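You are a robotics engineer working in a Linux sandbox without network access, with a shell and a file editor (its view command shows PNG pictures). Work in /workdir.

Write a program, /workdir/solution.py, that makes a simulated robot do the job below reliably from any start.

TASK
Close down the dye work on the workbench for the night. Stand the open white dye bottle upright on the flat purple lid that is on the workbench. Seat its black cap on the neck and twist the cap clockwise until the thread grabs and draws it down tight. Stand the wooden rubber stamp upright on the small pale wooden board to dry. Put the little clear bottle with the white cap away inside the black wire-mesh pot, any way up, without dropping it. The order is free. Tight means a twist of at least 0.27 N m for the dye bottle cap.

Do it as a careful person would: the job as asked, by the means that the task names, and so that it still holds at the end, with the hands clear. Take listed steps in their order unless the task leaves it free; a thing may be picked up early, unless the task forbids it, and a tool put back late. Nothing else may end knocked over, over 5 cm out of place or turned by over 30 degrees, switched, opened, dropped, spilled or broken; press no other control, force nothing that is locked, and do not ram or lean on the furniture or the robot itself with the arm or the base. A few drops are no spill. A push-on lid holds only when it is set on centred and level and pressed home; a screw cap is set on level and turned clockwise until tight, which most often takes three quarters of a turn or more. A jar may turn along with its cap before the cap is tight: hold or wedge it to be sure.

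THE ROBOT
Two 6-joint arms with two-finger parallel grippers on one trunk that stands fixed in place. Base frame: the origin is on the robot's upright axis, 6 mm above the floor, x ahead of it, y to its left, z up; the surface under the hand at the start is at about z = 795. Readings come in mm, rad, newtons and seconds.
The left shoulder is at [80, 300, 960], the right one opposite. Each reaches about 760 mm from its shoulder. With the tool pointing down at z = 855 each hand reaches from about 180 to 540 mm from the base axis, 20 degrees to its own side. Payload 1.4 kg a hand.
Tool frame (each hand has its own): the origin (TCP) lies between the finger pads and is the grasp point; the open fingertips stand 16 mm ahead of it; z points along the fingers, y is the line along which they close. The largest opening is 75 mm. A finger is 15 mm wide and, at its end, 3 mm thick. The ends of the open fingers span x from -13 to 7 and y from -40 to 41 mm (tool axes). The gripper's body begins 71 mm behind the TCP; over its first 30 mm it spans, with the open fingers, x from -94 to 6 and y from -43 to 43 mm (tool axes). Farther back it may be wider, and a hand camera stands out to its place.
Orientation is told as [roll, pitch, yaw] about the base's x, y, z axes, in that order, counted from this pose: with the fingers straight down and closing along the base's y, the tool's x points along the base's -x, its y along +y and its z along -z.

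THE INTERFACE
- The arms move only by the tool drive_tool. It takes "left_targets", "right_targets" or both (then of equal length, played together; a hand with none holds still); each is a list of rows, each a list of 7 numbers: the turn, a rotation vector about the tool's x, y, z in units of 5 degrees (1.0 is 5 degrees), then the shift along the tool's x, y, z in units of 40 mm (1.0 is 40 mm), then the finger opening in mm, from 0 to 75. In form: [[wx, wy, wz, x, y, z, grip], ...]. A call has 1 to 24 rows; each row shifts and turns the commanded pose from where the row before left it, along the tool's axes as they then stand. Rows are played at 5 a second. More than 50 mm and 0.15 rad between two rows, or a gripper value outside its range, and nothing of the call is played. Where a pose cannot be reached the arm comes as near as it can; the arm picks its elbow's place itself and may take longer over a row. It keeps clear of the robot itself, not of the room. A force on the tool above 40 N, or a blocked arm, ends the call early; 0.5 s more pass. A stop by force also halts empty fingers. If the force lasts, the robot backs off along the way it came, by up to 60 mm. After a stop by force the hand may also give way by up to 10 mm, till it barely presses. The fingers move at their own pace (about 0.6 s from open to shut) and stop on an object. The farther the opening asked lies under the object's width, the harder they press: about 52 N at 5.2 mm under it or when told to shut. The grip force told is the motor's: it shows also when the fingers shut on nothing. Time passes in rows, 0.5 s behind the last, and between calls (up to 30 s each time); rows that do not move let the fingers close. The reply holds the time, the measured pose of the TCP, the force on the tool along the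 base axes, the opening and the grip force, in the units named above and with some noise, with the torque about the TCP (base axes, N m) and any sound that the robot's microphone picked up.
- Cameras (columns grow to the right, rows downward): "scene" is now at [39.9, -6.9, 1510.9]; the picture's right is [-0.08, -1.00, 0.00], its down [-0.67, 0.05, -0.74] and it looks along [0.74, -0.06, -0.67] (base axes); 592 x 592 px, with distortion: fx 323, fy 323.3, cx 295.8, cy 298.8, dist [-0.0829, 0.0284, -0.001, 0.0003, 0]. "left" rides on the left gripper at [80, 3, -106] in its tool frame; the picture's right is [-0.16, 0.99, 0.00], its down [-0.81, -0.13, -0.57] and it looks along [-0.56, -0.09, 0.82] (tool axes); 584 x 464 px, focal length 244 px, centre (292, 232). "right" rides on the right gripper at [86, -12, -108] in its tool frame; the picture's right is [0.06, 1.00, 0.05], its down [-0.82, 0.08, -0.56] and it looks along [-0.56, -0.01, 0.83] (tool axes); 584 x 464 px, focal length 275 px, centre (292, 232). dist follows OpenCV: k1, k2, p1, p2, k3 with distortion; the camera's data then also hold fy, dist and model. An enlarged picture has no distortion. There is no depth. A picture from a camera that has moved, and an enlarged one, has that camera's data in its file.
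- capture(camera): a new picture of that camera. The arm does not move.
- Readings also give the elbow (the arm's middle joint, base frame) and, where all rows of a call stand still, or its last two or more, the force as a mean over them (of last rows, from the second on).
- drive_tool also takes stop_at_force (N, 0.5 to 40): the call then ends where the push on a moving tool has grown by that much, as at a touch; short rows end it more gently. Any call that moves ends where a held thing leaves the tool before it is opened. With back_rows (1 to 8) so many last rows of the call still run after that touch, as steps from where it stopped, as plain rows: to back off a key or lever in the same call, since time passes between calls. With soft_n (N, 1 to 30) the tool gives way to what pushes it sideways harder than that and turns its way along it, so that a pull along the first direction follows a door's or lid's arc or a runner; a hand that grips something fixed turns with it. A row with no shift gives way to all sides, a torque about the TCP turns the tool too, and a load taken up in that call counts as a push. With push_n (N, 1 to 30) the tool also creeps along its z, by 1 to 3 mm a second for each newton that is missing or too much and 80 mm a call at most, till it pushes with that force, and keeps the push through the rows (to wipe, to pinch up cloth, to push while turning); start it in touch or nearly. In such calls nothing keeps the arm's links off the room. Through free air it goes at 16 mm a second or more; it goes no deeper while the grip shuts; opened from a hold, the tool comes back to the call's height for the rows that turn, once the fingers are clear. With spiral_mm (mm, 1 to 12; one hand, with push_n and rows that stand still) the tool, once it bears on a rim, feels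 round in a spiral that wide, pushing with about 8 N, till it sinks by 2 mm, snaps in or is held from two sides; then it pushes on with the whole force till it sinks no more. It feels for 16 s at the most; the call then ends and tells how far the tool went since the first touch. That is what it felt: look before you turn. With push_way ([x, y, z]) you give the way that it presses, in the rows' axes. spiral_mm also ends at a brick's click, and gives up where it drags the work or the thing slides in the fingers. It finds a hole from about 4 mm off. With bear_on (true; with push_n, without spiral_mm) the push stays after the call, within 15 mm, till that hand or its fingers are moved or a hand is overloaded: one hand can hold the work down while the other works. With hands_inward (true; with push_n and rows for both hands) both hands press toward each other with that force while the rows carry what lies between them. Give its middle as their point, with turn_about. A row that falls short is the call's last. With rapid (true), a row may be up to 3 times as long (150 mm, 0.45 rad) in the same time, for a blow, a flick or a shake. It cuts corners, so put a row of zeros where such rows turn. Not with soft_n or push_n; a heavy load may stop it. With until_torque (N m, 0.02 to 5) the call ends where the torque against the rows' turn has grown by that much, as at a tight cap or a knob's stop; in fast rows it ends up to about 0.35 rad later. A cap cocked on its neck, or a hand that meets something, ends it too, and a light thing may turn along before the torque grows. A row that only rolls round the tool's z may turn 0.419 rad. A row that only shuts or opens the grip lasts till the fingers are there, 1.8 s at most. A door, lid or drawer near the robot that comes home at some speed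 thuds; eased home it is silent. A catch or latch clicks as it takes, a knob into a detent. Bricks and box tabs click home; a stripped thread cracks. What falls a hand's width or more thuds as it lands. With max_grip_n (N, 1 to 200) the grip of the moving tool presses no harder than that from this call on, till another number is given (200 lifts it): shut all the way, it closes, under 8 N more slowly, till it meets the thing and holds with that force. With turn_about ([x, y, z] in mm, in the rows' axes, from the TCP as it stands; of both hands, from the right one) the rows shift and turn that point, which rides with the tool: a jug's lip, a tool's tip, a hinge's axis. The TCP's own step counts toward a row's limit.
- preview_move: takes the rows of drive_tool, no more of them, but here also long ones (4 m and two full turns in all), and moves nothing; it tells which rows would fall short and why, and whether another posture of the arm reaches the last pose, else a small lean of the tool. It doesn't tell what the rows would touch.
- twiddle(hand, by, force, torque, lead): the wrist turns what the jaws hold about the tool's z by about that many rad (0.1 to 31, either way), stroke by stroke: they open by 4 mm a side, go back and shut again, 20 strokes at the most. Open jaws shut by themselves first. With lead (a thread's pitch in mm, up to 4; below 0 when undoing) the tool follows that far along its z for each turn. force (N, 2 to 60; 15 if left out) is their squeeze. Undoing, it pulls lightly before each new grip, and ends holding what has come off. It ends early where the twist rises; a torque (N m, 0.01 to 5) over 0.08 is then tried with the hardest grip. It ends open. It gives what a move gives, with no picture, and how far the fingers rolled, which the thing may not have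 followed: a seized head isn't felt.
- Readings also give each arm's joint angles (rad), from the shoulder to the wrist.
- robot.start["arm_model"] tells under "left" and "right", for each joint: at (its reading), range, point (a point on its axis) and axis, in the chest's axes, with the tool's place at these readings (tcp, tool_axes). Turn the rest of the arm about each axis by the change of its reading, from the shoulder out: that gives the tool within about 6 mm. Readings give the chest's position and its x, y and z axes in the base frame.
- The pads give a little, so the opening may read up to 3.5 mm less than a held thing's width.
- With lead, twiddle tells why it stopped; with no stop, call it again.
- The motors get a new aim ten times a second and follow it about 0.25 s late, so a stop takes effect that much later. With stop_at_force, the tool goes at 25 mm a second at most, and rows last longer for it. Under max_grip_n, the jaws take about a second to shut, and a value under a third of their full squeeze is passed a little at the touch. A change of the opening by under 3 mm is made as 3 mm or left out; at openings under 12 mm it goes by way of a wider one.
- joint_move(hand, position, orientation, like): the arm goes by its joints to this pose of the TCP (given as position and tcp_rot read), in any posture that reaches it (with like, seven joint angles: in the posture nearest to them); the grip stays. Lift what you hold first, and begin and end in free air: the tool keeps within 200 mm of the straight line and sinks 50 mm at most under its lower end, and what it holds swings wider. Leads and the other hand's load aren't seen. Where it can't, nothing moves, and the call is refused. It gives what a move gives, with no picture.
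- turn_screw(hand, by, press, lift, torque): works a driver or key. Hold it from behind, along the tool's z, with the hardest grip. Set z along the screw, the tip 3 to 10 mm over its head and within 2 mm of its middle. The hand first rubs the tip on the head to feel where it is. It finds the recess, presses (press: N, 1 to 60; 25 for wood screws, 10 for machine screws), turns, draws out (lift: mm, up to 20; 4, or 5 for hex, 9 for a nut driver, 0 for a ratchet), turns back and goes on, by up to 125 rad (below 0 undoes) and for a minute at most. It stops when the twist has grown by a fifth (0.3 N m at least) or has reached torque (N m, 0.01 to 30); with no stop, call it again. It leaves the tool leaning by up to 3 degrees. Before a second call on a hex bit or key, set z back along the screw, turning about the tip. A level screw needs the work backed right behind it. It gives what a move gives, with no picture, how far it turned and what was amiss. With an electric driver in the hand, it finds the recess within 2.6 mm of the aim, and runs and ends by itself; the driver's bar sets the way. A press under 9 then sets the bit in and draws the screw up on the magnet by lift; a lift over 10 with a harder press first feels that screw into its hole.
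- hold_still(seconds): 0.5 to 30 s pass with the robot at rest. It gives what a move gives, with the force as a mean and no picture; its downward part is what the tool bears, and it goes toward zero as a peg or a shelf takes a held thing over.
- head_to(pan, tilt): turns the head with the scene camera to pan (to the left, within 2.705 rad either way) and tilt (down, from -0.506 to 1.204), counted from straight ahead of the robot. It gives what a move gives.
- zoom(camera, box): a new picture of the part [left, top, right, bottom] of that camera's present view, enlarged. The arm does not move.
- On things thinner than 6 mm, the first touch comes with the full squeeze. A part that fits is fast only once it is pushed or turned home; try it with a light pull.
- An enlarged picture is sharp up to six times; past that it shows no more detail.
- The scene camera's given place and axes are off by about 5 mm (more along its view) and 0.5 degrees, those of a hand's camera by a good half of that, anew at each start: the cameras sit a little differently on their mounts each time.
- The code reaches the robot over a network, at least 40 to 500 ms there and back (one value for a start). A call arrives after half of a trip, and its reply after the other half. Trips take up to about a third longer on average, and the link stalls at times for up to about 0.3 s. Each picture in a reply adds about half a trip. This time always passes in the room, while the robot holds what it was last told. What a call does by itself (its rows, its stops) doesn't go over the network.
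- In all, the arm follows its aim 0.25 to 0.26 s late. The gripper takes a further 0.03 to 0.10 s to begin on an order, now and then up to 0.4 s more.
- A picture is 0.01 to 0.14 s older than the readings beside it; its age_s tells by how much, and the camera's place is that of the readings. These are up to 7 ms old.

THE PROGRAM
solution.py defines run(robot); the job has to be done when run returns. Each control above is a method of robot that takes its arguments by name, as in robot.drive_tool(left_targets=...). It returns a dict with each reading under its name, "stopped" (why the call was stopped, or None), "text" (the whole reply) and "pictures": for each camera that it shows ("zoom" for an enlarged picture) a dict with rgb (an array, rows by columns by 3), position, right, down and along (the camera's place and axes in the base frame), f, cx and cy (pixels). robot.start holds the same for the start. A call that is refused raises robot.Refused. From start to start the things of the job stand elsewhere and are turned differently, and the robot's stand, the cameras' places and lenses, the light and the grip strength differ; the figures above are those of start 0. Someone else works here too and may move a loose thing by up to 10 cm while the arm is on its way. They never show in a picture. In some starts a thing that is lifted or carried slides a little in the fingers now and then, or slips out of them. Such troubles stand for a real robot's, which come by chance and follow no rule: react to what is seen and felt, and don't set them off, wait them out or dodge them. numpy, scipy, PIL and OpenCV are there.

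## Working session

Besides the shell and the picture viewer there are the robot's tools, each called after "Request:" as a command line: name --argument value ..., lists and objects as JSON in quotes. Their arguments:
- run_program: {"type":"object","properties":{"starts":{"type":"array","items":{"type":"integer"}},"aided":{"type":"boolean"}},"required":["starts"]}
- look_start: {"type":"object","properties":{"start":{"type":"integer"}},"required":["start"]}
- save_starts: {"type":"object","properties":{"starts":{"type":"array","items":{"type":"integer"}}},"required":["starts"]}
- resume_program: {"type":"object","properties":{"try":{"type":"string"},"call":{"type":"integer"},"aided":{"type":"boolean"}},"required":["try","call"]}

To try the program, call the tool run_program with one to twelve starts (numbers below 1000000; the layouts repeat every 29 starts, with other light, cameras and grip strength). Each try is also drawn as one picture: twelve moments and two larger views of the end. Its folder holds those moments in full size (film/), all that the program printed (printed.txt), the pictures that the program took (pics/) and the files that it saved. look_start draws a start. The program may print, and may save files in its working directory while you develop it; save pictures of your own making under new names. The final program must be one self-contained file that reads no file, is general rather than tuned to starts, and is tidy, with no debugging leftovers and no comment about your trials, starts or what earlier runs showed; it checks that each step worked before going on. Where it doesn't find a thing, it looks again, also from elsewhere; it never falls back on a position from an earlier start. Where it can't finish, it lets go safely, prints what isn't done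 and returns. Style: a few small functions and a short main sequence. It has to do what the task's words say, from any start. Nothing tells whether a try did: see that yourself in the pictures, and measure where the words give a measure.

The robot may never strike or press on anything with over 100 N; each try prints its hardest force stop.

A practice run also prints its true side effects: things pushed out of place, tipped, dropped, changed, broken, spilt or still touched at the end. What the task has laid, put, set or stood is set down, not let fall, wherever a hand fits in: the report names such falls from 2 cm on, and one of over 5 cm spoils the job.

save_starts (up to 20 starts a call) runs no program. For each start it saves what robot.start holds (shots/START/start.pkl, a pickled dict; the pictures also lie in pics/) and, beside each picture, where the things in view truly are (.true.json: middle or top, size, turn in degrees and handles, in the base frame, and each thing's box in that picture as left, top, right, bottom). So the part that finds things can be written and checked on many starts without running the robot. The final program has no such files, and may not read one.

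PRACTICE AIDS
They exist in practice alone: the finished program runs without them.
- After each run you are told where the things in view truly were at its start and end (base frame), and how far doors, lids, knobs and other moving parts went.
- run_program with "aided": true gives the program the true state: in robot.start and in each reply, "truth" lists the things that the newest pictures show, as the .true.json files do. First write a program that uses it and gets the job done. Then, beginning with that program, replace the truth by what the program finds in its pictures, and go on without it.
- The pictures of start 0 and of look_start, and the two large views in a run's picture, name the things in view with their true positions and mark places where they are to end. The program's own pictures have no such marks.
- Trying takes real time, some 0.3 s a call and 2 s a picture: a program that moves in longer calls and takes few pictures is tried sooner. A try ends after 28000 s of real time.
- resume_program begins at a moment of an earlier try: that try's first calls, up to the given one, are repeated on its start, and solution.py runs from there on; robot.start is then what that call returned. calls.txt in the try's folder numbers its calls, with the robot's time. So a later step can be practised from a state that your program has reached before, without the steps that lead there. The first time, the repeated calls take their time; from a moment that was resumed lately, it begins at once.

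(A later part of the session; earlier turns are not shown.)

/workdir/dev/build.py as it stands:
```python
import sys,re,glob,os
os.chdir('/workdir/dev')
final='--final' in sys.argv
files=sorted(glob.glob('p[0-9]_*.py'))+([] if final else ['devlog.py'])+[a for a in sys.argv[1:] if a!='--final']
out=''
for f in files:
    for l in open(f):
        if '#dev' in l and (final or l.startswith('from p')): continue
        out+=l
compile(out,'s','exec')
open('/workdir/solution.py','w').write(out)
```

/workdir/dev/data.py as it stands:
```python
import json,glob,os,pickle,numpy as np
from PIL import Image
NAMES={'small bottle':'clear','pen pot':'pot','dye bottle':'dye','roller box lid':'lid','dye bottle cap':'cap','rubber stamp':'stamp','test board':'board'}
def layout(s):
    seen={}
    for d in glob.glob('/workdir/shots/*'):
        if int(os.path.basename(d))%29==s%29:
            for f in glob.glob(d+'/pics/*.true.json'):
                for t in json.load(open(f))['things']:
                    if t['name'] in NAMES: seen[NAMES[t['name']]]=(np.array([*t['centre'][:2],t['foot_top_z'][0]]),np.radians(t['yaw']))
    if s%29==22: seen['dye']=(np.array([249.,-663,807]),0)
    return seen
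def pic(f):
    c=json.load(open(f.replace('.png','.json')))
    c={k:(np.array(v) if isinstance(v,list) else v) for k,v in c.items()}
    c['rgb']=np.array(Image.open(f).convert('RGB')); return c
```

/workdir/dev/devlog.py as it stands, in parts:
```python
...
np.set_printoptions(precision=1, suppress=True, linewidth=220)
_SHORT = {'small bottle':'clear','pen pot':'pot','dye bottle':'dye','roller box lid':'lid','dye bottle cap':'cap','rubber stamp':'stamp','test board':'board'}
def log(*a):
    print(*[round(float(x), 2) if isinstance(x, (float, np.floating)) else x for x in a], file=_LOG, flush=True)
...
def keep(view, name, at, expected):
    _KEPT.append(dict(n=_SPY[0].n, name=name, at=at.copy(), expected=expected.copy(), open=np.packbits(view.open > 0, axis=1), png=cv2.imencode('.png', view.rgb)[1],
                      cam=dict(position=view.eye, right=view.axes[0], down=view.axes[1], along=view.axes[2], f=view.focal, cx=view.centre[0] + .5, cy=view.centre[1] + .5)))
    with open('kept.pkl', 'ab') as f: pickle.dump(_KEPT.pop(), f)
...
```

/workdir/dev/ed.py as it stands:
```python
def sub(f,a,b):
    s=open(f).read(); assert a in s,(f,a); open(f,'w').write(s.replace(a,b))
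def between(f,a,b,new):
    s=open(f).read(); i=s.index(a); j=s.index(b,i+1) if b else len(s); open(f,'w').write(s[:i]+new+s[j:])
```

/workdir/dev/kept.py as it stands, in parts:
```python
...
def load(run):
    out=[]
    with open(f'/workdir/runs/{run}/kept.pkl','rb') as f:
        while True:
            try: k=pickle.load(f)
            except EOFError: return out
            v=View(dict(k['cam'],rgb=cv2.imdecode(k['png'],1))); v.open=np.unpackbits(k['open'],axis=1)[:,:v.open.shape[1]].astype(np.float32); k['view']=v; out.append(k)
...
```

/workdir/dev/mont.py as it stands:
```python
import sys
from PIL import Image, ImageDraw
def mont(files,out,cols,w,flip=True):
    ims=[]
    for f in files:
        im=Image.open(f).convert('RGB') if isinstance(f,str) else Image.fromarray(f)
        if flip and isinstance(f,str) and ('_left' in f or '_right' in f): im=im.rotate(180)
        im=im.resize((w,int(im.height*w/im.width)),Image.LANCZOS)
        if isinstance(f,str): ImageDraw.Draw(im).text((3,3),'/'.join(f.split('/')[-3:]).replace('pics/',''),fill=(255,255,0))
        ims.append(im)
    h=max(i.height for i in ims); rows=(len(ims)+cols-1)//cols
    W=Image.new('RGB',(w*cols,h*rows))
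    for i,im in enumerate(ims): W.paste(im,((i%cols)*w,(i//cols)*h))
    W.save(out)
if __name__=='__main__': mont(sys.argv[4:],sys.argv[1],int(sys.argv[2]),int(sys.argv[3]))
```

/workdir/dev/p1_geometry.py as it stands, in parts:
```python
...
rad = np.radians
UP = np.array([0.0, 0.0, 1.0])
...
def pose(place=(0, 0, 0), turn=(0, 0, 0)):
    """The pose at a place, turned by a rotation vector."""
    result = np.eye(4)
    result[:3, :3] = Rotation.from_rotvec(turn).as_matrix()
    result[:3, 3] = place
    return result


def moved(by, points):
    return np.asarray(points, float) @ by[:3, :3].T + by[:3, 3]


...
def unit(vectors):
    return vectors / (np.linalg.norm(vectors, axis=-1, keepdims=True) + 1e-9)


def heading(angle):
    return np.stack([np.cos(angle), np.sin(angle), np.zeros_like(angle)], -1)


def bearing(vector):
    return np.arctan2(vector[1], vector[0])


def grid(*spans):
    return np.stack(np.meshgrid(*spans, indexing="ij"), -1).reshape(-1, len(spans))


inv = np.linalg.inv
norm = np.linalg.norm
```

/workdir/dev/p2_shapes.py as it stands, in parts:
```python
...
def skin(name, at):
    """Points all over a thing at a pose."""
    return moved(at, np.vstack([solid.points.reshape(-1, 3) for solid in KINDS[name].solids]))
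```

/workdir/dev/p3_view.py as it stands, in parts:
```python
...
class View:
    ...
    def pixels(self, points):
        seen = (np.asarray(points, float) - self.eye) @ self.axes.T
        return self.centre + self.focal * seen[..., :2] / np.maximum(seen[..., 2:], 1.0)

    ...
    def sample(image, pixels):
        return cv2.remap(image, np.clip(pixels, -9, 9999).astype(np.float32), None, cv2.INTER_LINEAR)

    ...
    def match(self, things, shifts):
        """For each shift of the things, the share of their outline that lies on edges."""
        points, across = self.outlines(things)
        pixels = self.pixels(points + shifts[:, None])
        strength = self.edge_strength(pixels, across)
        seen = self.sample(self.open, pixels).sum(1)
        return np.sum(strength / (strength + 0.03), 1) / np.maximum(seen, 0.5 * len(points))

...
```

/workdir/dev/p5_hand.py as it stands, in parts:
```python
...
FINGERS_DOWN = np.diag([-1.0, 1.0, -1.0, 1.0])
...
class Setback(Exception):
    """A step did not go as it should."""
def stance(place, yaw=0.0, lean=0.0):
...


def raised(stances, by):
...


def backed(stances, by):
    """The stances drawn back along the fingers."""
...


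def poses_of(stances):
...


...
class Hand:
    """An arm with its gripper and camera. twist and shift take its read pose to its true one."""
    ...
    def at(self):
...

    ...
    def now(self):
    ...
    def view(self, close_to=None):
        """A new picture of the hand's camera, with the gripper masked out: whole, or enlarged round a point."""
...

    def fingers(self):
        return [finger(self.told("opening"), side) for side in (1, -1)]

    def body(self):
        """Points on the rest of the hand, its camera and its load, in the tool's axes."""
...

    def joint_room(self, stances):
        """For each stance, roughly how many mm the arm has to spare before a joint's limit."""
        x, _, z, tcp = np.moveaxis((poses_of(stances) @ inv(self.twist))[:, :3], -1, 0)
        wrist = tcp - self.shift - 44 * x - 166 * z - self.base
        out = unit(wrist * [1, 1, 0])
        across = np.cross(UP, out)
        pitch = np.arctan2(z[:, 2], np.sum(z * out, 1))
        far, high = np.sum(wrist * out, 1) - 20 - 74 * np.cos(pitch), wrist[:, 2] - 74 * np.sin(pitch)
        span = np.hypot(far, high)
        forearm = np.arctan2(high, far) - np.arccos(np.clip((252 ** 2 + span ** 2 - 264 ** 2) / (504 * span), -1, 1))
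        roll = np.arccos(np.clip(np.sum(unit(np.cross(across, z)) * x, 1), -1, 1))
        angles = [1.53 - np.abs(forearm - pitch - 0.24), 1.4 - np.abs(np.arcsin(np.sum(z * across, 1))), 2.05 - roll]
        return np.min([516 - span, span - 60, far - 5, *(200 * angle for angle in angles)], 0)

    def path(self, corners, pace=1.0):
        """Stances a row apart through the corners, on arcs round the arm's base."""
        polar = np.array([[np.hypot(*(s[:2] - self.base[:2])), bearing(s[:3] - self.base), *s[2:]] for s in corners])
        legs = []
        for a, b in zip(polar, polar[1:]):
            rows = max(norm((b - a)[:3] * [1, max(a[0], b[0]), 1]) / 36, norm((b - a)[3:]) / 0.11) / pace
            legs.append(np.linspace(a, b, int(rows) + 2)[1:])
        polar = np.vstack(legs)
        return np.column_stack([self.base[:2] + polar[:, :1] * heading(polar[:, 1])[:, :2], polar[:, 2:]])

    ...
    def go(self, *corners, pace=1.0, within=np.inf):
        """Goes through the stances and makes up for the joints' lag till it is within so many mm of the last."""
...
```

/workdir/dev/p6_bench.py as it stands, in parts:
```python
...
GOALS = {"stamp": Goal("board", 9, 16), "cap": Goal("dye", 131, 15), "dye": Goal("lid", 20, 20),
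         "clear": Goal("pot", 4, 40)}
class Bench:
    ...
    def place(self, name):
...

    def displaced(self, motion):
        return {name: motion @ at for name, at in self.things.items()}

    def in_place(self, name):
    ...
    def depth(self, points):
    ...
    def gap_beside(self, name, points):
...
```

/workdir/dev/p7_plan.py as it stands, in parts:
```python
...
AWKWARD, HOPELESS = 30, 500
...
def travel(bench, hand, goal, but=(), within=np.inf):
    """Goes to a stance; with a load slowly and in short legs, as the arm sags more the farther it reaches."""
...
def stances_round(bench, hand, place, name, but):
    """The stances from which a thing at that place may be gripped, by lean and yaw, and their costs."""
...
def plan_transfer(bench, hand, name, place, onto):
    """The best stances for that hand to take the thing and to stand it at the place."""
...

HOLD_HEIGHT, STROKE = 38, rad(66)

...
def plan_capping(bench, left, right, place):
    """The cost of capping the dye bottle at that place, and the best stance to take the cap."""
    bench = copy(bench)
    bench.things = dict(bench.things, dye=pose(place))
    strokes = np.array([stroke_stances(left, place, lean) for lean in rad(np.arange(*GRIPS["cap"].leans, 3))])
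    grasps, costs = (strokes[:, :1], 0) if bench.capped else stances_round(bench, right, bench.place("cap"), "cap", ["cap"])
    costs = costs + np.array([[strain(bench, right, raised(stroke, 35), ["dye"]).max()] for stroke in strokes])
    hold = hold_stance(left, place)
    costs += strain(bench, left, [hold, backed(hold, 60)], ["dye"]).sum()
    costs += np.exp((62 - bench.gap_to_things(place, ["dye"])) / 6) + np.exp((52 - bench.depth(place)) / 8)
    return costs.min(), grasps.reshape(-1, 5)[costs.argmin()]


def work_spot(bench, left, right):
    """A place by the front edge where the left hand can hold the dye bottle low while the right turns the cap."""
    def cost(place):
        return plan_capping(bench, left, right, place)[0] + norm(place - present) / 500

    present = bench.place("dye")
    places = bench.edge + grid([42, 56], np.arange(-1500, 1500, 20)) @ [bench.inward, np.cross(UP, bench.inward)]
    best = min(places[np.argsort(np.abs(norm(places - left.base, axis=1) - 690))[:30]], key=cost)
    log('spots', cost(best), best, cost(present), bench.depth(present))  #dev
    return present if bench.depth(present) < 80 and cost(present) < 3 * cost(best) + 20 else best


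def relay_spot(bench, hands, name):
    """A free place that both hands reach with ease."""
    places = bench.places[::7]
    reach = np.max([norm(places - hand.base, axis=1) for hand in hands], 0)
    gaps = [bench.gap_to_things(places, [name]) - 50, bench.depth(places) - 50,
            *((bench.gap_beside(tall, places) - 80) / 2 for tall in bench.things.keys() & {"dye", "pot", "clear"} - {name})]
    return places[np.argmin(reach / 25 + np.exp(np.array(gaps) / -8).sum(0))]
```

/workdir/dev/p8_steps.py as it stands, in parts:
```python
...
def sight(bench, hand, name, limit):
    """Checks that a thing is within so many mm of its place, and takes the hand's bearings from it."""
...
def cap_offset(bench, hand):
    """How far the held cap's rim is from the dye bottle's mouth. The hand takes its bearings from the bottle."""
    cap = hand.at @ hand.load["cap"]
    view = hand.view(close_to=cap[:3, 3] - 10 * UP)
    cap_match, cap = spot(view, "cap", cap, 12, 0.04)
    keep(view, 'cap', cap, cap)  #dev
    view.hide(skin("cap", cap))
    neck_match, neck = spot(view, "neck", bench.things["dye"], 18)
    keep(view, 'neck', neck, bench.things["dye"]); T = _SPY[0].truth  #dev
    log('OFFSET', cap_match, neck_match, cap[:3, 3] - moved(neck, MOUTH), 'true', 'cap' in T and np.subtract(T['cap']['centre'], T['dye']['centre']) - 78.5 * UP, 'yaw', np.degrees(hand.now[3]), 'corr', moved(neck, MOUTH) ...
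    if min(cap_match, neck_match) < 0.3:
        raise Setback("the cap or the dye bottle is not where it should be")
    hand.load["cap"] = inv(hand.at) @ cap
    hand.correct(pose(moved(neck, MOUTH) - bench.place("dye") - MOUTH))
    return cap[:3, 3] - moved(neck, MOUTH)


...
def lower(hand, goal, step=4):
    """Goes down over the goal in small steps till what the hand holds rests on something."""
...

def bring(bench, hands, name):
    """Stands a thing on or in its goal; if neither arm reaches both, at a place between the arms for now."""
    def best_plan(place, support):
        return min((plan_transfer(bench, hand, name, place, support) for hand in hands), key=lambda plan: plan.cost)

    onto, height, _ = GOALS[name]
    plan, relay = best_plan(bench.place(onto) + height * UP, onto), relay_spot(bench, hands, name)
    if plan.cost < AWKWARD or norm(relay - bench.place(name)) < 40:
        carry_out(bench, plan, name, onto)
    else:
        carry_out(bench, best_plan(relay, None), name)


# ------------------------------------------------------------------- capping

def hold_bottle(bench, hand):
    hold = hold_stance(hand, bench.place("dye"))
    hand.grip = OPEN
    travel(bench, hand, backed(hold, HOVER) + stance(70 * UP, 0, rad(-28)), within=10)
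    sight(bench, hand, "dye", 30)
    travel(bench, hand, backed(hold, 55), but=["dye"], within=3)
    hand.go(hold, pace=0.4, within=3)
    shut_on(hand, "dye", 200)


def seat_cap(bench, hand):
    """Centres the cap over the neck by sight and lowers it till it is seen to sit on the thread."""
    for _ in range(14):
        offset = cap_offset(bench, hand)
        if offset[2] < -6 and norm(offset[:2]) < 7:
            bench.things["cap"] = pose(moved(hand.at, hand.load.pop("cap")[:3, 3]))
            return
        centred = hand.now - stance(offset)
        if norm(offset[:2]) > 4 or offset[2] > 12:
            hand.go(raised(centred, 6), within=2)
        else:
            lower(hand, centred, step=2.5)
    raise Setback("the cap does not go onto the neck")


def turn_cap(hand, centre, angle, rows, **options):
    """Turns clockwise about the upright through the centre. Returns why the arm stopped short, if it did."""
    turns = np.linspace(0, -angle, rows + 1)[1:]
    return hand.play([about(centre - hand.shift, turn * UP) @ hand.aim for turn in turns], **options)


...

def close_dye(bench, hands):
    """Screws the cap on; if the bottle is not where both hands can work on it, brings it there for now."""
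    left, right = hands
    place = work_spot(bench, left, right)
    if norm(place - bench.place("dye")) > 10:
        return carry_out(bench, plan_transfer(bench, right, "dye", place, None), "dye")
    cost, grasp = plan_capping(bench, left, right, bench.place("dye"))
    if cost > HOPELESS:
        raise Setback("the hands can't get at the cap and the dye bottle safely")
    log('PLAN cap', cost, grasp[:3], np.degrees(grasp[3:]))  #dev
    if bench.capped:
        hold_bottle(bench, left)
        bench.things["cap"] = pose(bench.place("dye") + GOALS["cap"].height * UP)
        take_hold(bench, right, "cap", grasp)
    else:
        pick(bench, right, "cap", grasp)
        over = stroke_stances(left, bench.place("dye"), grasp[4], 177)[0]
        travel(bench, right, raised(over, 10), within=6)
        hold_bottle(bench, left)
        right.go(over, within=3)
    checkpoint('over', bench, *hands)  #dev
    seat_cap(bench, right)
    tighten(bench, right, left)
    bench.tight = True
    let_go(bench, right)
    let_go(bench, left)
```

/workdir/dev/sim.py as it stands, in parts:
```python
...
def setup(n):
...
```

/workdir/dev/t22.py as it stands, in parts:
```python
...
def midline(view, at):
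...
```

```bash
cd /workdir/dev; cat > t24.py <<'E'
from dbg import *
from p8_steps import *
import re
vec=lambda l:[np.array(x.replace(',',' ').split(),float) for x in re.findall(r'\[([-\d., e]+)\]',l)]
pairs=[]
for f in sorted(glob.glob('/workdir/runs/02[0-9]_start*/log.txt')):
    P={}; tw={}; seq={'l':[],'r':[]}; h=None
    for l in open(f):
        m=re.match(r'\s+#\d+ t[\d.]+ ([lr]) n',l)
        if m: h=m[1]; v=vec(l); P[h]=pose(v[0],Rotation.from_euler('xyz',rad(v[1])).as_rotvec())@FINGERS_DOWN
        elif l.startswith('cal'):
            v=vec(l); ok=float(l.split()[2])>.45; tw[h]=rad(v[0]) if ok else None; seq[h]=[(P[h],v[1],'cal')]
        elif l.startswith('sight') and tw.get(h) is not None and float(l.split()[2])>.45:
            v=vec(l); s=(P[h],v[1],l.split()[1])
            if norm(v[0])<40 and norm(s[0][:3,3]-seq[h][-1][0][:3,3])>100: pairs.append((h,tw[h],seq[h][-1],s))
            seq[h].append(s)
X=[];Y=[]
for h,t,(A,sa,_),(B,sb,_) in pairs:
    base=np.array([60,300 if h=='l' else -300,960])
    dR=B[:3,:3]-A[:3,:3]; d=B[:3,3]-A[:3,3]; w=A[:3,:3]@t
    turn=bearing(B[:3,3]-base)-bearing(A[:3,3]-base)
    X.append(np.column_stack([dR@np.cross(t*[1,0,0],[0,0,1]),dR@np.cross(t*[0,1,0],[0,0,1]),dR@np.cross(t*[0,0,1],[1,0,0]),dR@np.cross(t*[0,1,0],[1,0,0]),moved(pose(turn=turn*UP),sa)-sa])); Y.append(sb-sa)
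X=np.vstack(X);Y=np.concatenate(Y); print(len(pairs))
def rep(n,r): r=r.reshape(-1,3); hz=norm(r[:,:2],axis=1); print(n,'horiz rms %.1f p90 %.1f max %.1f; z rms %.1f'%(np.sqrt((hz**2).mean()),np.percentile(hz,90),hz.max(),r[:,2].std()))
rep('none',Y)
for cols in ([0,1],[0,1,2,3],[4],[0,1,2,3,4]):
    c=np.linalg.lstsq(X[:,cols],Y,rcond=None)[0]; rep(str(c.round(2)),Y-X[:,cols]@c)
E
python3 t24.py
```

```text
251
none horiz rms 7.5 p90 11.9 max 26.0; z rms 4.2
[ 89.52 146.73] horiz rms 7.1 p90 11.1 max 29.3; z rms 3.9
[ 70.5  145.79  23.66   0.91] horiz rms 7.1 p90 11.0 max 29.0; z rms 3.9
[0.23] horiz rms 7.4 p90 11.7 max 26.1; z rms 4.2
[ 72.48 145.05  17.56   1.59   0.21] horiz rms 7.0 p90 10.9 max 29.1; z rms 3.9
```

```bash
cd /workdir/dev; python3 - <<'E'
from ed import *
between('p5_hand.py','    def joint_room(','    def path(','''    def joint_room(self, stances):
        """For each stance, roughly how many mm the arm has to spare before a joint's limit or the robot's body."""
        reads = pose(-self.shift - self.base) @ poses_of(stances) @ inv(self.twist)
        x, _, z, tcp = np.moveaxis(reads[:, :3], -1, 0)
        wrist = tcp - 44 * x - 166 * z
        out = unit(wrist * [1, 1, 0])
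        across = np.cross(UP, out)
        pitch = np.arctan2(z[:, 2], np.sum(z * out, 1))
        far, high = np.sum(wrist * out, 1) - 20 - 74 * np.cos(pitch), wrist[:, 2] - 74 * np.sin(pitch)
        span = np.hypot(far, high)
        forearm = np.arctan2(high, far) - np.arccos(np.clip((252 ** 2 + span ** 2 - 264 ** 2) / (504 * span), -1, 1))
        roll = np.arccos(np.clip(np.sum(unit(np.cross(across, z)) * x, 1), -1, 1))
        angles = [1.53 - np.abs(forearm - pitch - 0.24), 1.4 - np.abs(np.arcsin(np.sum(z * across, 1))), 2.05 - roll]
        camera = (reads @ self.mount)[:, :3, 3] * [1, np.sign(self.base[1]), 1]
        to_body = [norm(camera[:, :2], axis=1) - 88, np.max(camera - [125, 155, -95], 1)]
        return np.min([516 - span, span - 60, *to_body, *(200 * angle for angle in angles)], 0)

''')
sub('p5_hand.py','''    def fingers(self):''','''    def midline(self, view):
        """Where the view shows the middle between the dark fingers, along the tool's y."""
        points = grid([6], np.arange(-200, 201) / 5, np.arange(-20, 14)).reshape(401, -1, 3)
        slope = np.gradient(view.sample(view.shade, view.pixels(moved(self.at, points))).mean(-1), axis=0)
        flanks = [np.clip(side * slope, 0, 0.1).T * (side * points[:, 0, 1] > 12) for side in (1, -1)]
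        votes = sum(map(np.convolve, *flanks))[310:491]
        return (votes.argmax() - 90) / 10

    def fingers(self):''')
sub('p8_steps.py','''    keep(view, 'cap', cap, cap)  #dev
''','''    cap[:3, 3] += hand.at[:3, 1] * (hand.midline(view) - (inv(hand.at) @ cap)[1, 3])
    keep(view, 'cap', cap, cap)  #dev
''')
between('p8_steps.py','def seat_cap(','def turn_cap(','''def seat_cap(bench, hand):
    """Centres the cap over the neck by sight and lowers it, feeling to and fro, till it sits on the thread."""
    for attempt in range(18):
        offset = cap_offset(bench, hand)
        if offset[2] < -6 and norm(offset[:2]) < 7:
            bench.things["cap"] = pose(moved(hand.at, hand.load.pop("cap")[:3, 3]))
            return
        centred = hand.now - stance(offset + attempt / 4 * np.sin(attempt) * heading(hand.now[3]))
        if norm(offset[:2]) > 7 or offset[2] > 12:
            hand.go(raised(centred, 6), within=2)
        else:
            lower(hand, centred, step=2.5)
    raise Setback("the cap does not go onto the neck")


''')
sub('p8_steps.py','''    travel(bench, hand, backed(hold, 55), but=["dye"], within=3)
''','''    travel(bench, hand, backed(hold, 60), but=["dye"], within=4)
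    sight(bench, hand, "dye", 20)
    hand.go(backed(hold, 50), within=3)
''')
E
cat mkcache.py; cat dbg.py | head -20; ls /workdir/shots | sort -n | tr '\n' ' '
```

```text
import pickle,glob
C=pickle.load(open('cache.pkl','rb'))
for f in sorted(glob.glob('/workdir/runs/*/cp_stamp1.pkl')):
    d=pickle.load(open(f,'rb'))[2][0][1]; n=int(f.split('start')[1].split('/')[0])%29
    if len(d['things'])==7: C[n]={k:d[k] for k in ('things','level','places','edge','inward')}
    else: print(f,list(d['things']))
pickle.dump(C,open('cache.pkl','wb')); print(sorted(C))
from p3_view import *
from data import *
from mont import mont
np.set_printoptions(precision=2,suppress=True,linewidth=200)
def draw(v,things,k=1,crop=None,flip=False):
    im=cv2.resize(v.rgb,None,fx=k,fy=k,interpolation=cv2.INTER_CUBIC)
    px=(v.pixels(v.outlines(things)[0])+.5)*k-.5
    for u,w in px:
        if abs(u)<5000 and abs(w)<5000: cv2.circle(im,(int(u*16),int(w*16)),16,(0,255,0),-1,cv2.LINE_AA,4)
    if crop:
        c=(px.min(0)+px.max(0))/2; h=np.ptp(px,axis=0).max()/2*crop
        im=cv2.getRectSubPix(im,(int(2*h),int(2*h)),tuple(c))
    return im[::-1,::-1] if flip else im
import lib0
def truepose(c,T,tcp):
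    v=View(c); things={n:pose(P,y*UP) for n,(P,y) in T.items()}
    things={n:a for n,a in things.items() if (a[:3,3]-v.eye)@v.axes[2]>40 and np.all(np.abs(v.pixels(a[:3,3])-v.centre)<v.centre+40)}
    pts,ac=v.outlines(things)
    g=grid(np.arange(-8,8,.4),np.arange(-5,5,.4),np.arange(-4,4.1,1.)); Rs=Rotation.from_rotvec(rad(g)@v.axes).as_matrix()
    px=v.pixels(np.einsum('kij,nj->kni',Rs,pts[::3]-v.eye)+v.eye); st=v.edge_strength(px,ac[::3]); m=(st/(st+.03)).mean(1)
0 1 2 3 4 5 6 7 8 9 10 11 12 13 14 15 16 17 18 19 20 21 22 23 24 25 26 27 28 29 30 42 43 44 48 51 58 73 80 1000 1001 1002 1003 1004 1005 1006 1007 1008 1009 
```

```bash
cd /workdir/dev; python3 mkcache.py; cat > t25.py <<'E'
from dbg import *
C=pickle.load(open('cache.pkl','rb'))
np.set_printoptions(precision=0,suppress=True)
R={}
for n,c in sorted(C.items()):
    i=c['inward']; a=np.cross(UP,i); o=np.mean([t[:3,3] for t in c['things'].values()],0)
    for k,t in c['things'].items(): R.setdefault(k,[]).append([(t[:3,3]-c['edge'])@i,(t[:3,3]-o)@a])
    R.setdefault('robot',[]).append([-c['edge']@i,-o@a]); R.setdefault('yaw',[]).append([np.degrees(bearing(i))]*2)
for k,v in R.items(): v=np.array(v); print(k,np.percentile(v[:,0],[0,25,50,75,100]),np.percentile(v[:,1],[0,25,50,75,100]))
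print(np.array(R['yaw'])[:,0])
E
python3 t25.py
```

```text
[0, 1, 2, 3, 4, 5, 6, 7, 8, 9, 10, 11, 12, 13, 14, 15, 16, 17, 18, 19, 20, 21, 22, 23, 24, 25, 26, 27, 28]
lid [ 72. 104. 141. 180. 200.] [-56. -25. -11.   3.  48.]
board [ 98. 151. 197. 207. 229.] [ 98. 114. 134. 172. 273.]
pot [ 46.  83. 124. 182. 212.] [-443. -355. -337. -306. -226.]
stamp [ 27.  59.  78. 124. 200.] [145. 209. 241. 271. 343.]
dye [ 93. 161. 214. 221. 239.] [-296. -238. -200. -160. -103.]
clear [ 80. 156. 193. 218. 234.] [153. 276. 310. 326. 373.]
cap [ 76. 100. 127. 182. 208.] [-202. -160. -142. -130.  -95.]
robot [-533. -502. -485. -476. -444.] [-66. -16.   9.  49.  84.]
yaw [-51.  -6.  -3.  -0.   6.] [-51.  -6.  -3.  -0.   6.]
[ -5.   2.  -4.  -0.   2.  -1.  -5.   5.   2.   1.  -4.  -5.   6. -42. -41.   3.  -7.  -2.  -2. -50.  -6.  -6. -51.  -7.  -3.  -3.  -4.  -2.  -3.]
```

```bash
cd /workdir/dev; cat > fuzz.py <<'E'
# planner feasibility on random layouts (teleporting)
import sim
from sim import *
C=pickle.load(open('cache.pkl','rb'))
RANGE=dict(lid=((70,205),(-60,50)),board=((90,230),(95,275)),pot=((46,215),(-445,-225)),stamp=((27,205),(140,345)),dye=((85,240),(-300,-100)),clear=((75,235),(150,375)),cap=((70,210),(-205,-90)))
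def free(B,name,at,gap):
    pts=skin(name,at)[::9]; return all(B.gap_beside(o,pts).min()>gap for o in B.things if o!=name) and B.depth(pts).min()>3 and B.depth(at[:3,3])<245
def layout(seed):
    rng=np.random.default_rng(seed); n=int(rng.integers(29)); H=setup(n); B=sim.B
    if seed<29: H=setup(seed); return sim.B,H,seed
    a=np.cross(UP,B.inward); o=np.mean([t[:3,3] for t in B.things.values()],0); o=o-B.inward*B.depth(o); B.things={}
    for k,(d,s) in RANGE.items():
        for _ in range(999):
            at=pose(o+rng.uniform(*d)*B.inward+rng.uniform(*s)*a,rng.uniform(0,6.3)*UP)
            if free(B,k,at,25): break
        B.things[k]=at
    if seed%2:
        k=rng.choice(list(RANGE))
        for _ in range(99):
            at=pose(rng.uniform(50,100)*heading(rng.uniform(0,6.3)))@B.things[k]
            if free(B,k,at,15): B.things[k]=at; break
    return B,H,n
OUT=[]
def carry_out(bench,plan,name,onto=None):
    OUT.append((name+'>'+str(onto),plan.cost))
    if plan.cost>HOPELESS: raise Setback('hopeless '+name)
    bench.things[name]=poses_of(plan.release)[0]@inv(poses_of(plan.grasp)[0])@bench.things[name]
    bench.things[name][:2,3]+=np.random.default_rng(len(OUT)).normal(0,3,2)
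sim.carry_out=carry_out
def tighten(bench,right,left): OUT.append(('capping',sim.plan_capping(bench,left,right,bench.place('dye'))[0])); bench.capped=True; del bench.things['cap']
sim.tighten=tighten
for f in ('pick','travel','hold_bottle','seat_cap','let_go','take_hold'): setattr(sim,f,lambda *a,**k:None)
sim.Hand.go=lambda *a,**k:None
if __name__=='__main__':
  for seed in range(int(sys.argv[1]),int(sys.argv[2])):
    B,H,n=layout(seed); OUT.clear(); tries=Counter(); first=dict(B.things)
    undone=lambda:[k for k in GOALS if not (B.tight if k=='cap' else B.in_place(k))]
    while True:
        ready=[k for k in undone() if tries[k]<5 and (k!='dye' or B.tight)]
        if not ready: break
        k=min(ready,key=lambda e:tries[e]//3); tries[k]+=1
        with suppress(Setback): sim.close_dye(B,H) if k=='cap' else sim.bring(B,H,k)
    bad={k:c for k,c in OUT if c>60}
    if undone() or bad: print(seed,'L',n,'UNDONE' if undone() else '',' '.join(f'{k}:{c:.3g}' for k,c in bad.items()),flush=True)
E
(timeout 560 python3 fuzz.py 0 90 > /tmp/f1.txt 2>&1 & timeout 560 python3 fuzz.py 90 180 > /tmp/f2.txt 2>&1; wait); cat /tmp/f1.txt /tmp/f2.txt
```

```text
16 L 16  capping:129
24 L 24  capping:326
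29 L 27  stamp>board:556
31 L 15 UNDONE 
39 L 28  capping:114
40 L 16  stamp>board:214
44 L 19  capping:93.2
53 L 21  capping:88.2
54 L 9 UNDONE 
79 L 3  capping:150
83 L 21  capping:132
86 L 27  capping:125
90 L 19  stamp>None:68
93 L 27  capping:81.6
101 L 8  capping:87.5
103 L 16  capping:72.8
106 L 15 UNDONE 
119 L 12  capping:150
122 L 25  capping:369
123 L 0 UNDONE 
129 L 16  capping:123
132 L 24  stamp>None:157
144 L 9  capping:116
162 L 15  capping:105
164 L 16 UNDONE 
178 L 16 UNDONE 
```

```bash
cd /workdir/dev; cat > t26.py <<'E'
from fuzz import *
for seed in map(int,sys.argv[1:]):
    B,H,n=layout(seed); T=dict(B.things); l,r=H
    s=' '.join(f'{k}{T[k][:2,3].astype(int).tolist()}' for k in ('cap','dye','pot','lid'))
    p=sim.work_spot(B,l,r); c=sim.plan_capping(B,l,r,p)[0]
    del B.things['dye']; S,K=sim.stances_round(B,r,B.place('cap'),'cap',['cap']); g=S.reshape(-1,5)[K.argmin()]
    B.things=dict(T); del B.things['cap']; B.capped=True; q=sim.work_spot(B,l,r)
    print(seed,s,'spot',p[:2],'%.3g'%c,'| grasp %.3g'%K.min(),np.degrees(g[3:]),'room',r.joint_room(g),'| no cap',q[:2],'%.3g'%sim.plan_capping(B,l,r,q)[0])
E
python3 t26.py 16 24 31 54 106 123 164 178 39 79 122 119
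```

```text
16 cap[576, -238] dye[675, -318] pot[552, -317] lid[654, -146] spot [551. -96.] 129 | grasp 49.5 [-53.  53.] room [85.] | no cap [551. -96.] 2.03
24 cap[582, -193] dye[707, -184] pot[652, -387] lid[577, -77] spot [ 536. -145.] 335 | grasp 0.956 [59. 41.] room [79.] | no cap [ 531. -225.] 14.6
31 cap[702, 64] dye[721, -67] pot[650, -131] lid[572, 107] spot [ 546. -114.] 1.55e+07 | grasp 1.55e+07 [30. 53.] room [-35.] | no cap [558. -73.] 3.94
54 cap[556, -135] dye[670, -146] pot[552, -226] lid[620, -34] spot [ 524. -109.] 1.45e+03 | grasp 20.6 [-36.  50.] room [95.] | no cap [ 525. -129.] 5.98
106 cap[708, -2] dye[700, -120] pot[590, -279] lid[571, 47] spot [ 549. -174.] 3.03e+03 | grasp 3.03e+03 [25. 53.] room [-10.] | no cap [ 548. -154.] 4.2
123 cap[514, -214] dye[641, -305] pot[527, -319] lid[533, -89] spot [ 481. -272.] 715 | grasp 6.62 [-13.  53.] room [188.] | no cap [ 500. -214.] 21
164 cap[556, -213] dye[644, -264] pot[497, -508] lid[611, -116] spot [ 542. -175.] 858 | grasp 0.861 [52. 41.] room [118.] | no cap [ 521. -233.] 10
178 cap[644, -249] dye[699, -326] pot[616, -517] lid[565, -150] spot [ 535. -235.] 788 | grasp 3.96 [-25.  38.] room [44.] | no cap [ 535. -235.] 779
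39 cap[599, -244] dye[668, -232] pot[538, -317] lid[607, -128] spot [ 505. -149.] 102 | grasp 42.3 [-36.  38.] room [69.] | no cap [ 502. -209.] 4.11
79 cap[612, -173] dye[712, -166] pot[534, -251] lid[561, 25] spot [ 523. -140.] 151 | grasp 4.17 [-41.  38.] room [27.] | no cap [ 523. -140.] 11.6
122 cap[563, -272] dye[669, -367] pot[514, -360] lid[562, -136] spot [ 506. -222.] 380 | grasp 11.2 [-57.  53.] room [101.] | no cap [ 505. -242.] 23.6
119 cap[618, -119] dye[676, -238] pot[555, -207] lid[627, 82] spot [ 520. -117.] 150 | grasp 5.81 [-30.  41.] room [28.] | no cap [ 520. -117.] 9.08
```

```bash
cd /workdir/dev; python3 - <<'E'
from ed import *
sub('p6_bench.py','''    def displaced(self, motion):''','''    def imagined(self, name, place):
        """The bench as it would be with a thing at another place."""
        bench = copy(self)
        bench.things = {**self.things, name: pose(place)}
        return bench

    def displaced(self, motion):''')
sub('p7_plan.py','''    bench = copy(bench)
    bench.things = dict(bench.things, dye=pose(place))
''','''    bench = bench.imagined("dye", place)
''')
sub('p7_plan.py','''HOLD_HEIGHT, STROKE''','''def best_transfer(bench, hands, name, place, onto=None):
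    return min((plan_transfer(bench, hand, name, place, onto) for hand in hands), key=lambda plan: plan.cost)


HOLD_HEIGHT, STROKE''')
between('p7_plan.py','def work_spot(','def relay_spot(','''def work_spot(bench, left, right):
    """A place by the front edge where one hand can hold the dye bottle low and the other turn the cap, and its cost."""
    def cost(place):
        return plan_capping(bench, left, right, place)[0] + norm(place - present) / 500

    present = bench.place("dye")
    places = bench.edge + grid([42, 56], np.arange(-1500, 1500, 20)) @ [bench.inward, np.cross(UP, bench.inward)]
    best = min(places[np.argsort(np.abs(norm(places - left.base, axis=1) - 690))[:30]], key=cost)
    log('spots', cost(best), best, cost(present), bench.depth(present))  #dev
    if bench.depth(present) < 80 and cost(present) < min(3 * cost(best) + 20, HOPELESS):
        best = present
    return best, cost(best)


''')
between('p8_steps.py','def bring(','# ------------------------------------------------------------------- capping','''def bring(bench, hands, name):
    """Stands a thing on or in its goal; if neither arm reaches both, at a place between the arms for now."""
    onto, height, _ = GOALS[name]
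    plan, relay = best_transfer(bench, hands, name, bench.place(onto) + height * UP, onto), relay_spot(bench, hands, name)
    if plan.cost < AWKWARD or norm(relay - bench.place(name)) < 40:
        carry_out(bench, plan, name, onto)
    else:
        carry_out(bench, best_transfer(bench, hands, name, relay), name)


''')
between('p8_steps.py','def close_dye(','''    cost, grasp = plan_capping(bench, left, right, bench.place("dye"))''','''def make_room(bench, hands):
    """Moves the cap or the dye bottle if that is needed for both hands to get at them. Returns whether it was."""
    place, cost = work_spot(bench, *hands)
    if cost > 2 * AWKWARD and not bench.capped:
        aside = relay_spot(bench.imagined("dye", place), hands, "cap")
        plan = best_transfer(bench, hands, "cap", aside)
        if plan.cost + work_spot(bench.imagined("cap", aside), *hands)[1] < cost / 2:
            carry_out(bench, plan, "cap")
            return True
    if norm(place - bench.place("dye")) > 0:
        carry_out(bench, best_transfer(bench, hands, "dye", place), "dye")
        return True
    return False


def close_dye(bench, hands):
    """Screws the cap on with the right hand while the left one holds the bottle, once there is room for that."""
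    if make_room(bench, hands):
        return
    left, right = hands
''')
E
python3 build.py job.py
(timeout 560 python3 fuzz.py 0 110 > /tmp/f1.txt 2>&1 & timeout 560 python3 fuzz.py 110 220 > /tmp/f2.txt 2>&1; wait); cat /tmp/f1.txt /tmp/f2.txt
```

```text
29 L 27  stamp>board:556
39 L 28  capping:114
40 L 16  stamp>board:214
44 L 19  capping:93.2
53 L 21  capping:88.2
90 L 19  stamp>None:68
106 L 15 UNDONE 
132 L 24  stamp>None:157
178 L 16  capping:235
205 L 15 UNDONE cap>None:595
```

```bash
cd /workdir/dev; python3 - <<'E'
from ed import *
sub('p8_steps.py','''            return True
    if norm(place - bench.place("dye")) > 0:''','''            return True
    if cost > HOPELESS:
        raise Setback("the hands can't get at the cap and the dye bottle safely")
    if norm(place - bench.place("dye")) > 0:''')
sub('p8_steps.py','''    cost, grasp = plan_capping(bench, left, right, bench.place("dye"))
    if cost > HOPELESS:
        raise Setback("the hands can't get at the cap and the dye bottle safely")
    log('PLAN cap', cost,''','''    _, grasp = plan_capping(bench, left, right, bench.place("dye"))
    log('PLAN cap', _,''')
import glob,re,json
o=[]
for f in sorted(glob.glob('../runs/02[1-9]_*/log.txt')):
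    t=[re.findall(r'([-\d.]+)\]',l)[:2] for l in open(f) if l.startswith('TORQUE')]
    if t: o.append(f.split('start')[1][:-8]+':'+','.join('/'.join(x) for x in t))
print(' '.join(o))
print({t['tilt'] for f in glob.glob('/workdir/shots/*/pics/*.true.json') for t in json.load(open(f))['things'] if t['name'] in ('small bottle','dye bottle','dye bottle cap','rubber stamp','pen pot','test board','roller box lid')})
E
python3 build.py job.py;  awk '/CHECKPOINT over/{f=1} f{print} /TORQUE/{if(f) exit}' ../runs/026_start116/log.txt | grep -E "n16|n8 |TORQUE" | sed 's/  */ /g' | cut -c1-260
```

```text
27:0.58/-0.56 4:0.74/-0.78 7:1.0/-0.79 8:0.58/-0.21 34:0.83/-0.69 35:0.81/-0.72 37:1.0/-0.86 38:1.0/-0.81 39:1.04/-0.83 40:0.87/-0.76 41:1.25/-1.2 54:1.06/-0.93 101:0.84/-0.69 103:0.69/-0.57 104:0.61/-0.49 105:0.57/-0.46 106:1.12/-0.9 107:0.86/-0.77 108:0.96/-0.78 96:0.97/-0.9 105:0.4/-0.43,0.05/-0.01,0.59/-0.52 110:0.66/-0.49 111:0.86/-0.8 113:0.84/-0.78 115:1.1/-0.95 116:1.03/-0.85 125:0.55/-0.47 127:0.99/-0.87 135:0.65/-0.64
{0}
 #141 t232.1 r n16 [ 490.9 -249.4 945.8] [ 6.1 -41.9 -18.9] F [-5.7 -3.7 0.8] T [0.04, 0.11, 0.12] g 31.6 30.5 {'until_torque': 0.5} 
 #150 t247.9 r n16 [ 491.2 -249.1 945.8] [ 6.4 -41.7 -18.1] F [-2.8 -1.5 0.1] T [0.25, 0.11, 0.1] g 31.6 40.0 {'until_torque': 0.5} 
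 #159 t263.4 r n16 [ 492.2 -247.3 946.1] [ 6.3 -42.7 -18.5] F [-2.5 -1.8 1.1] T [0.29, 0.18, 0.12] g 31.1 38.7 {'until_torque': 0.5} 
 #168 t280.5 r n16 [ 490.2 -247. 945.2] [ 5.6 -42. -15.9] F [-3.9 -3.7 0.4] T [0.35, 0.01, 0.57] g 31.6 39.9 {'until_torque': 0.5} 
 #177 t293.6 r n16 [ 484.6 -245.6 945.7] [ 4.8 -42. 41.9] F [-0.6 0.1 -0.9] T [0.14, 0.23, 0.18] g 31.6 41.1 {'until_torque': 0.5} ['stopped in row 3 (right hand): the torque grew by the amount asked; the commanded pose is now the measured one']
 #178 t295.8 r n8 [ 484.4 -245.1 945.8] [ 3.3 -42.2 37.2] F [ 6.9 -3. 3. ] T [0.12, 0.2, 1.03] g 31.6 40.5 
TORQUE [0.12, 0.2, 1.03] [-0.42, -0.12, -0.85] [0.03, 0.05, -0.01]
```

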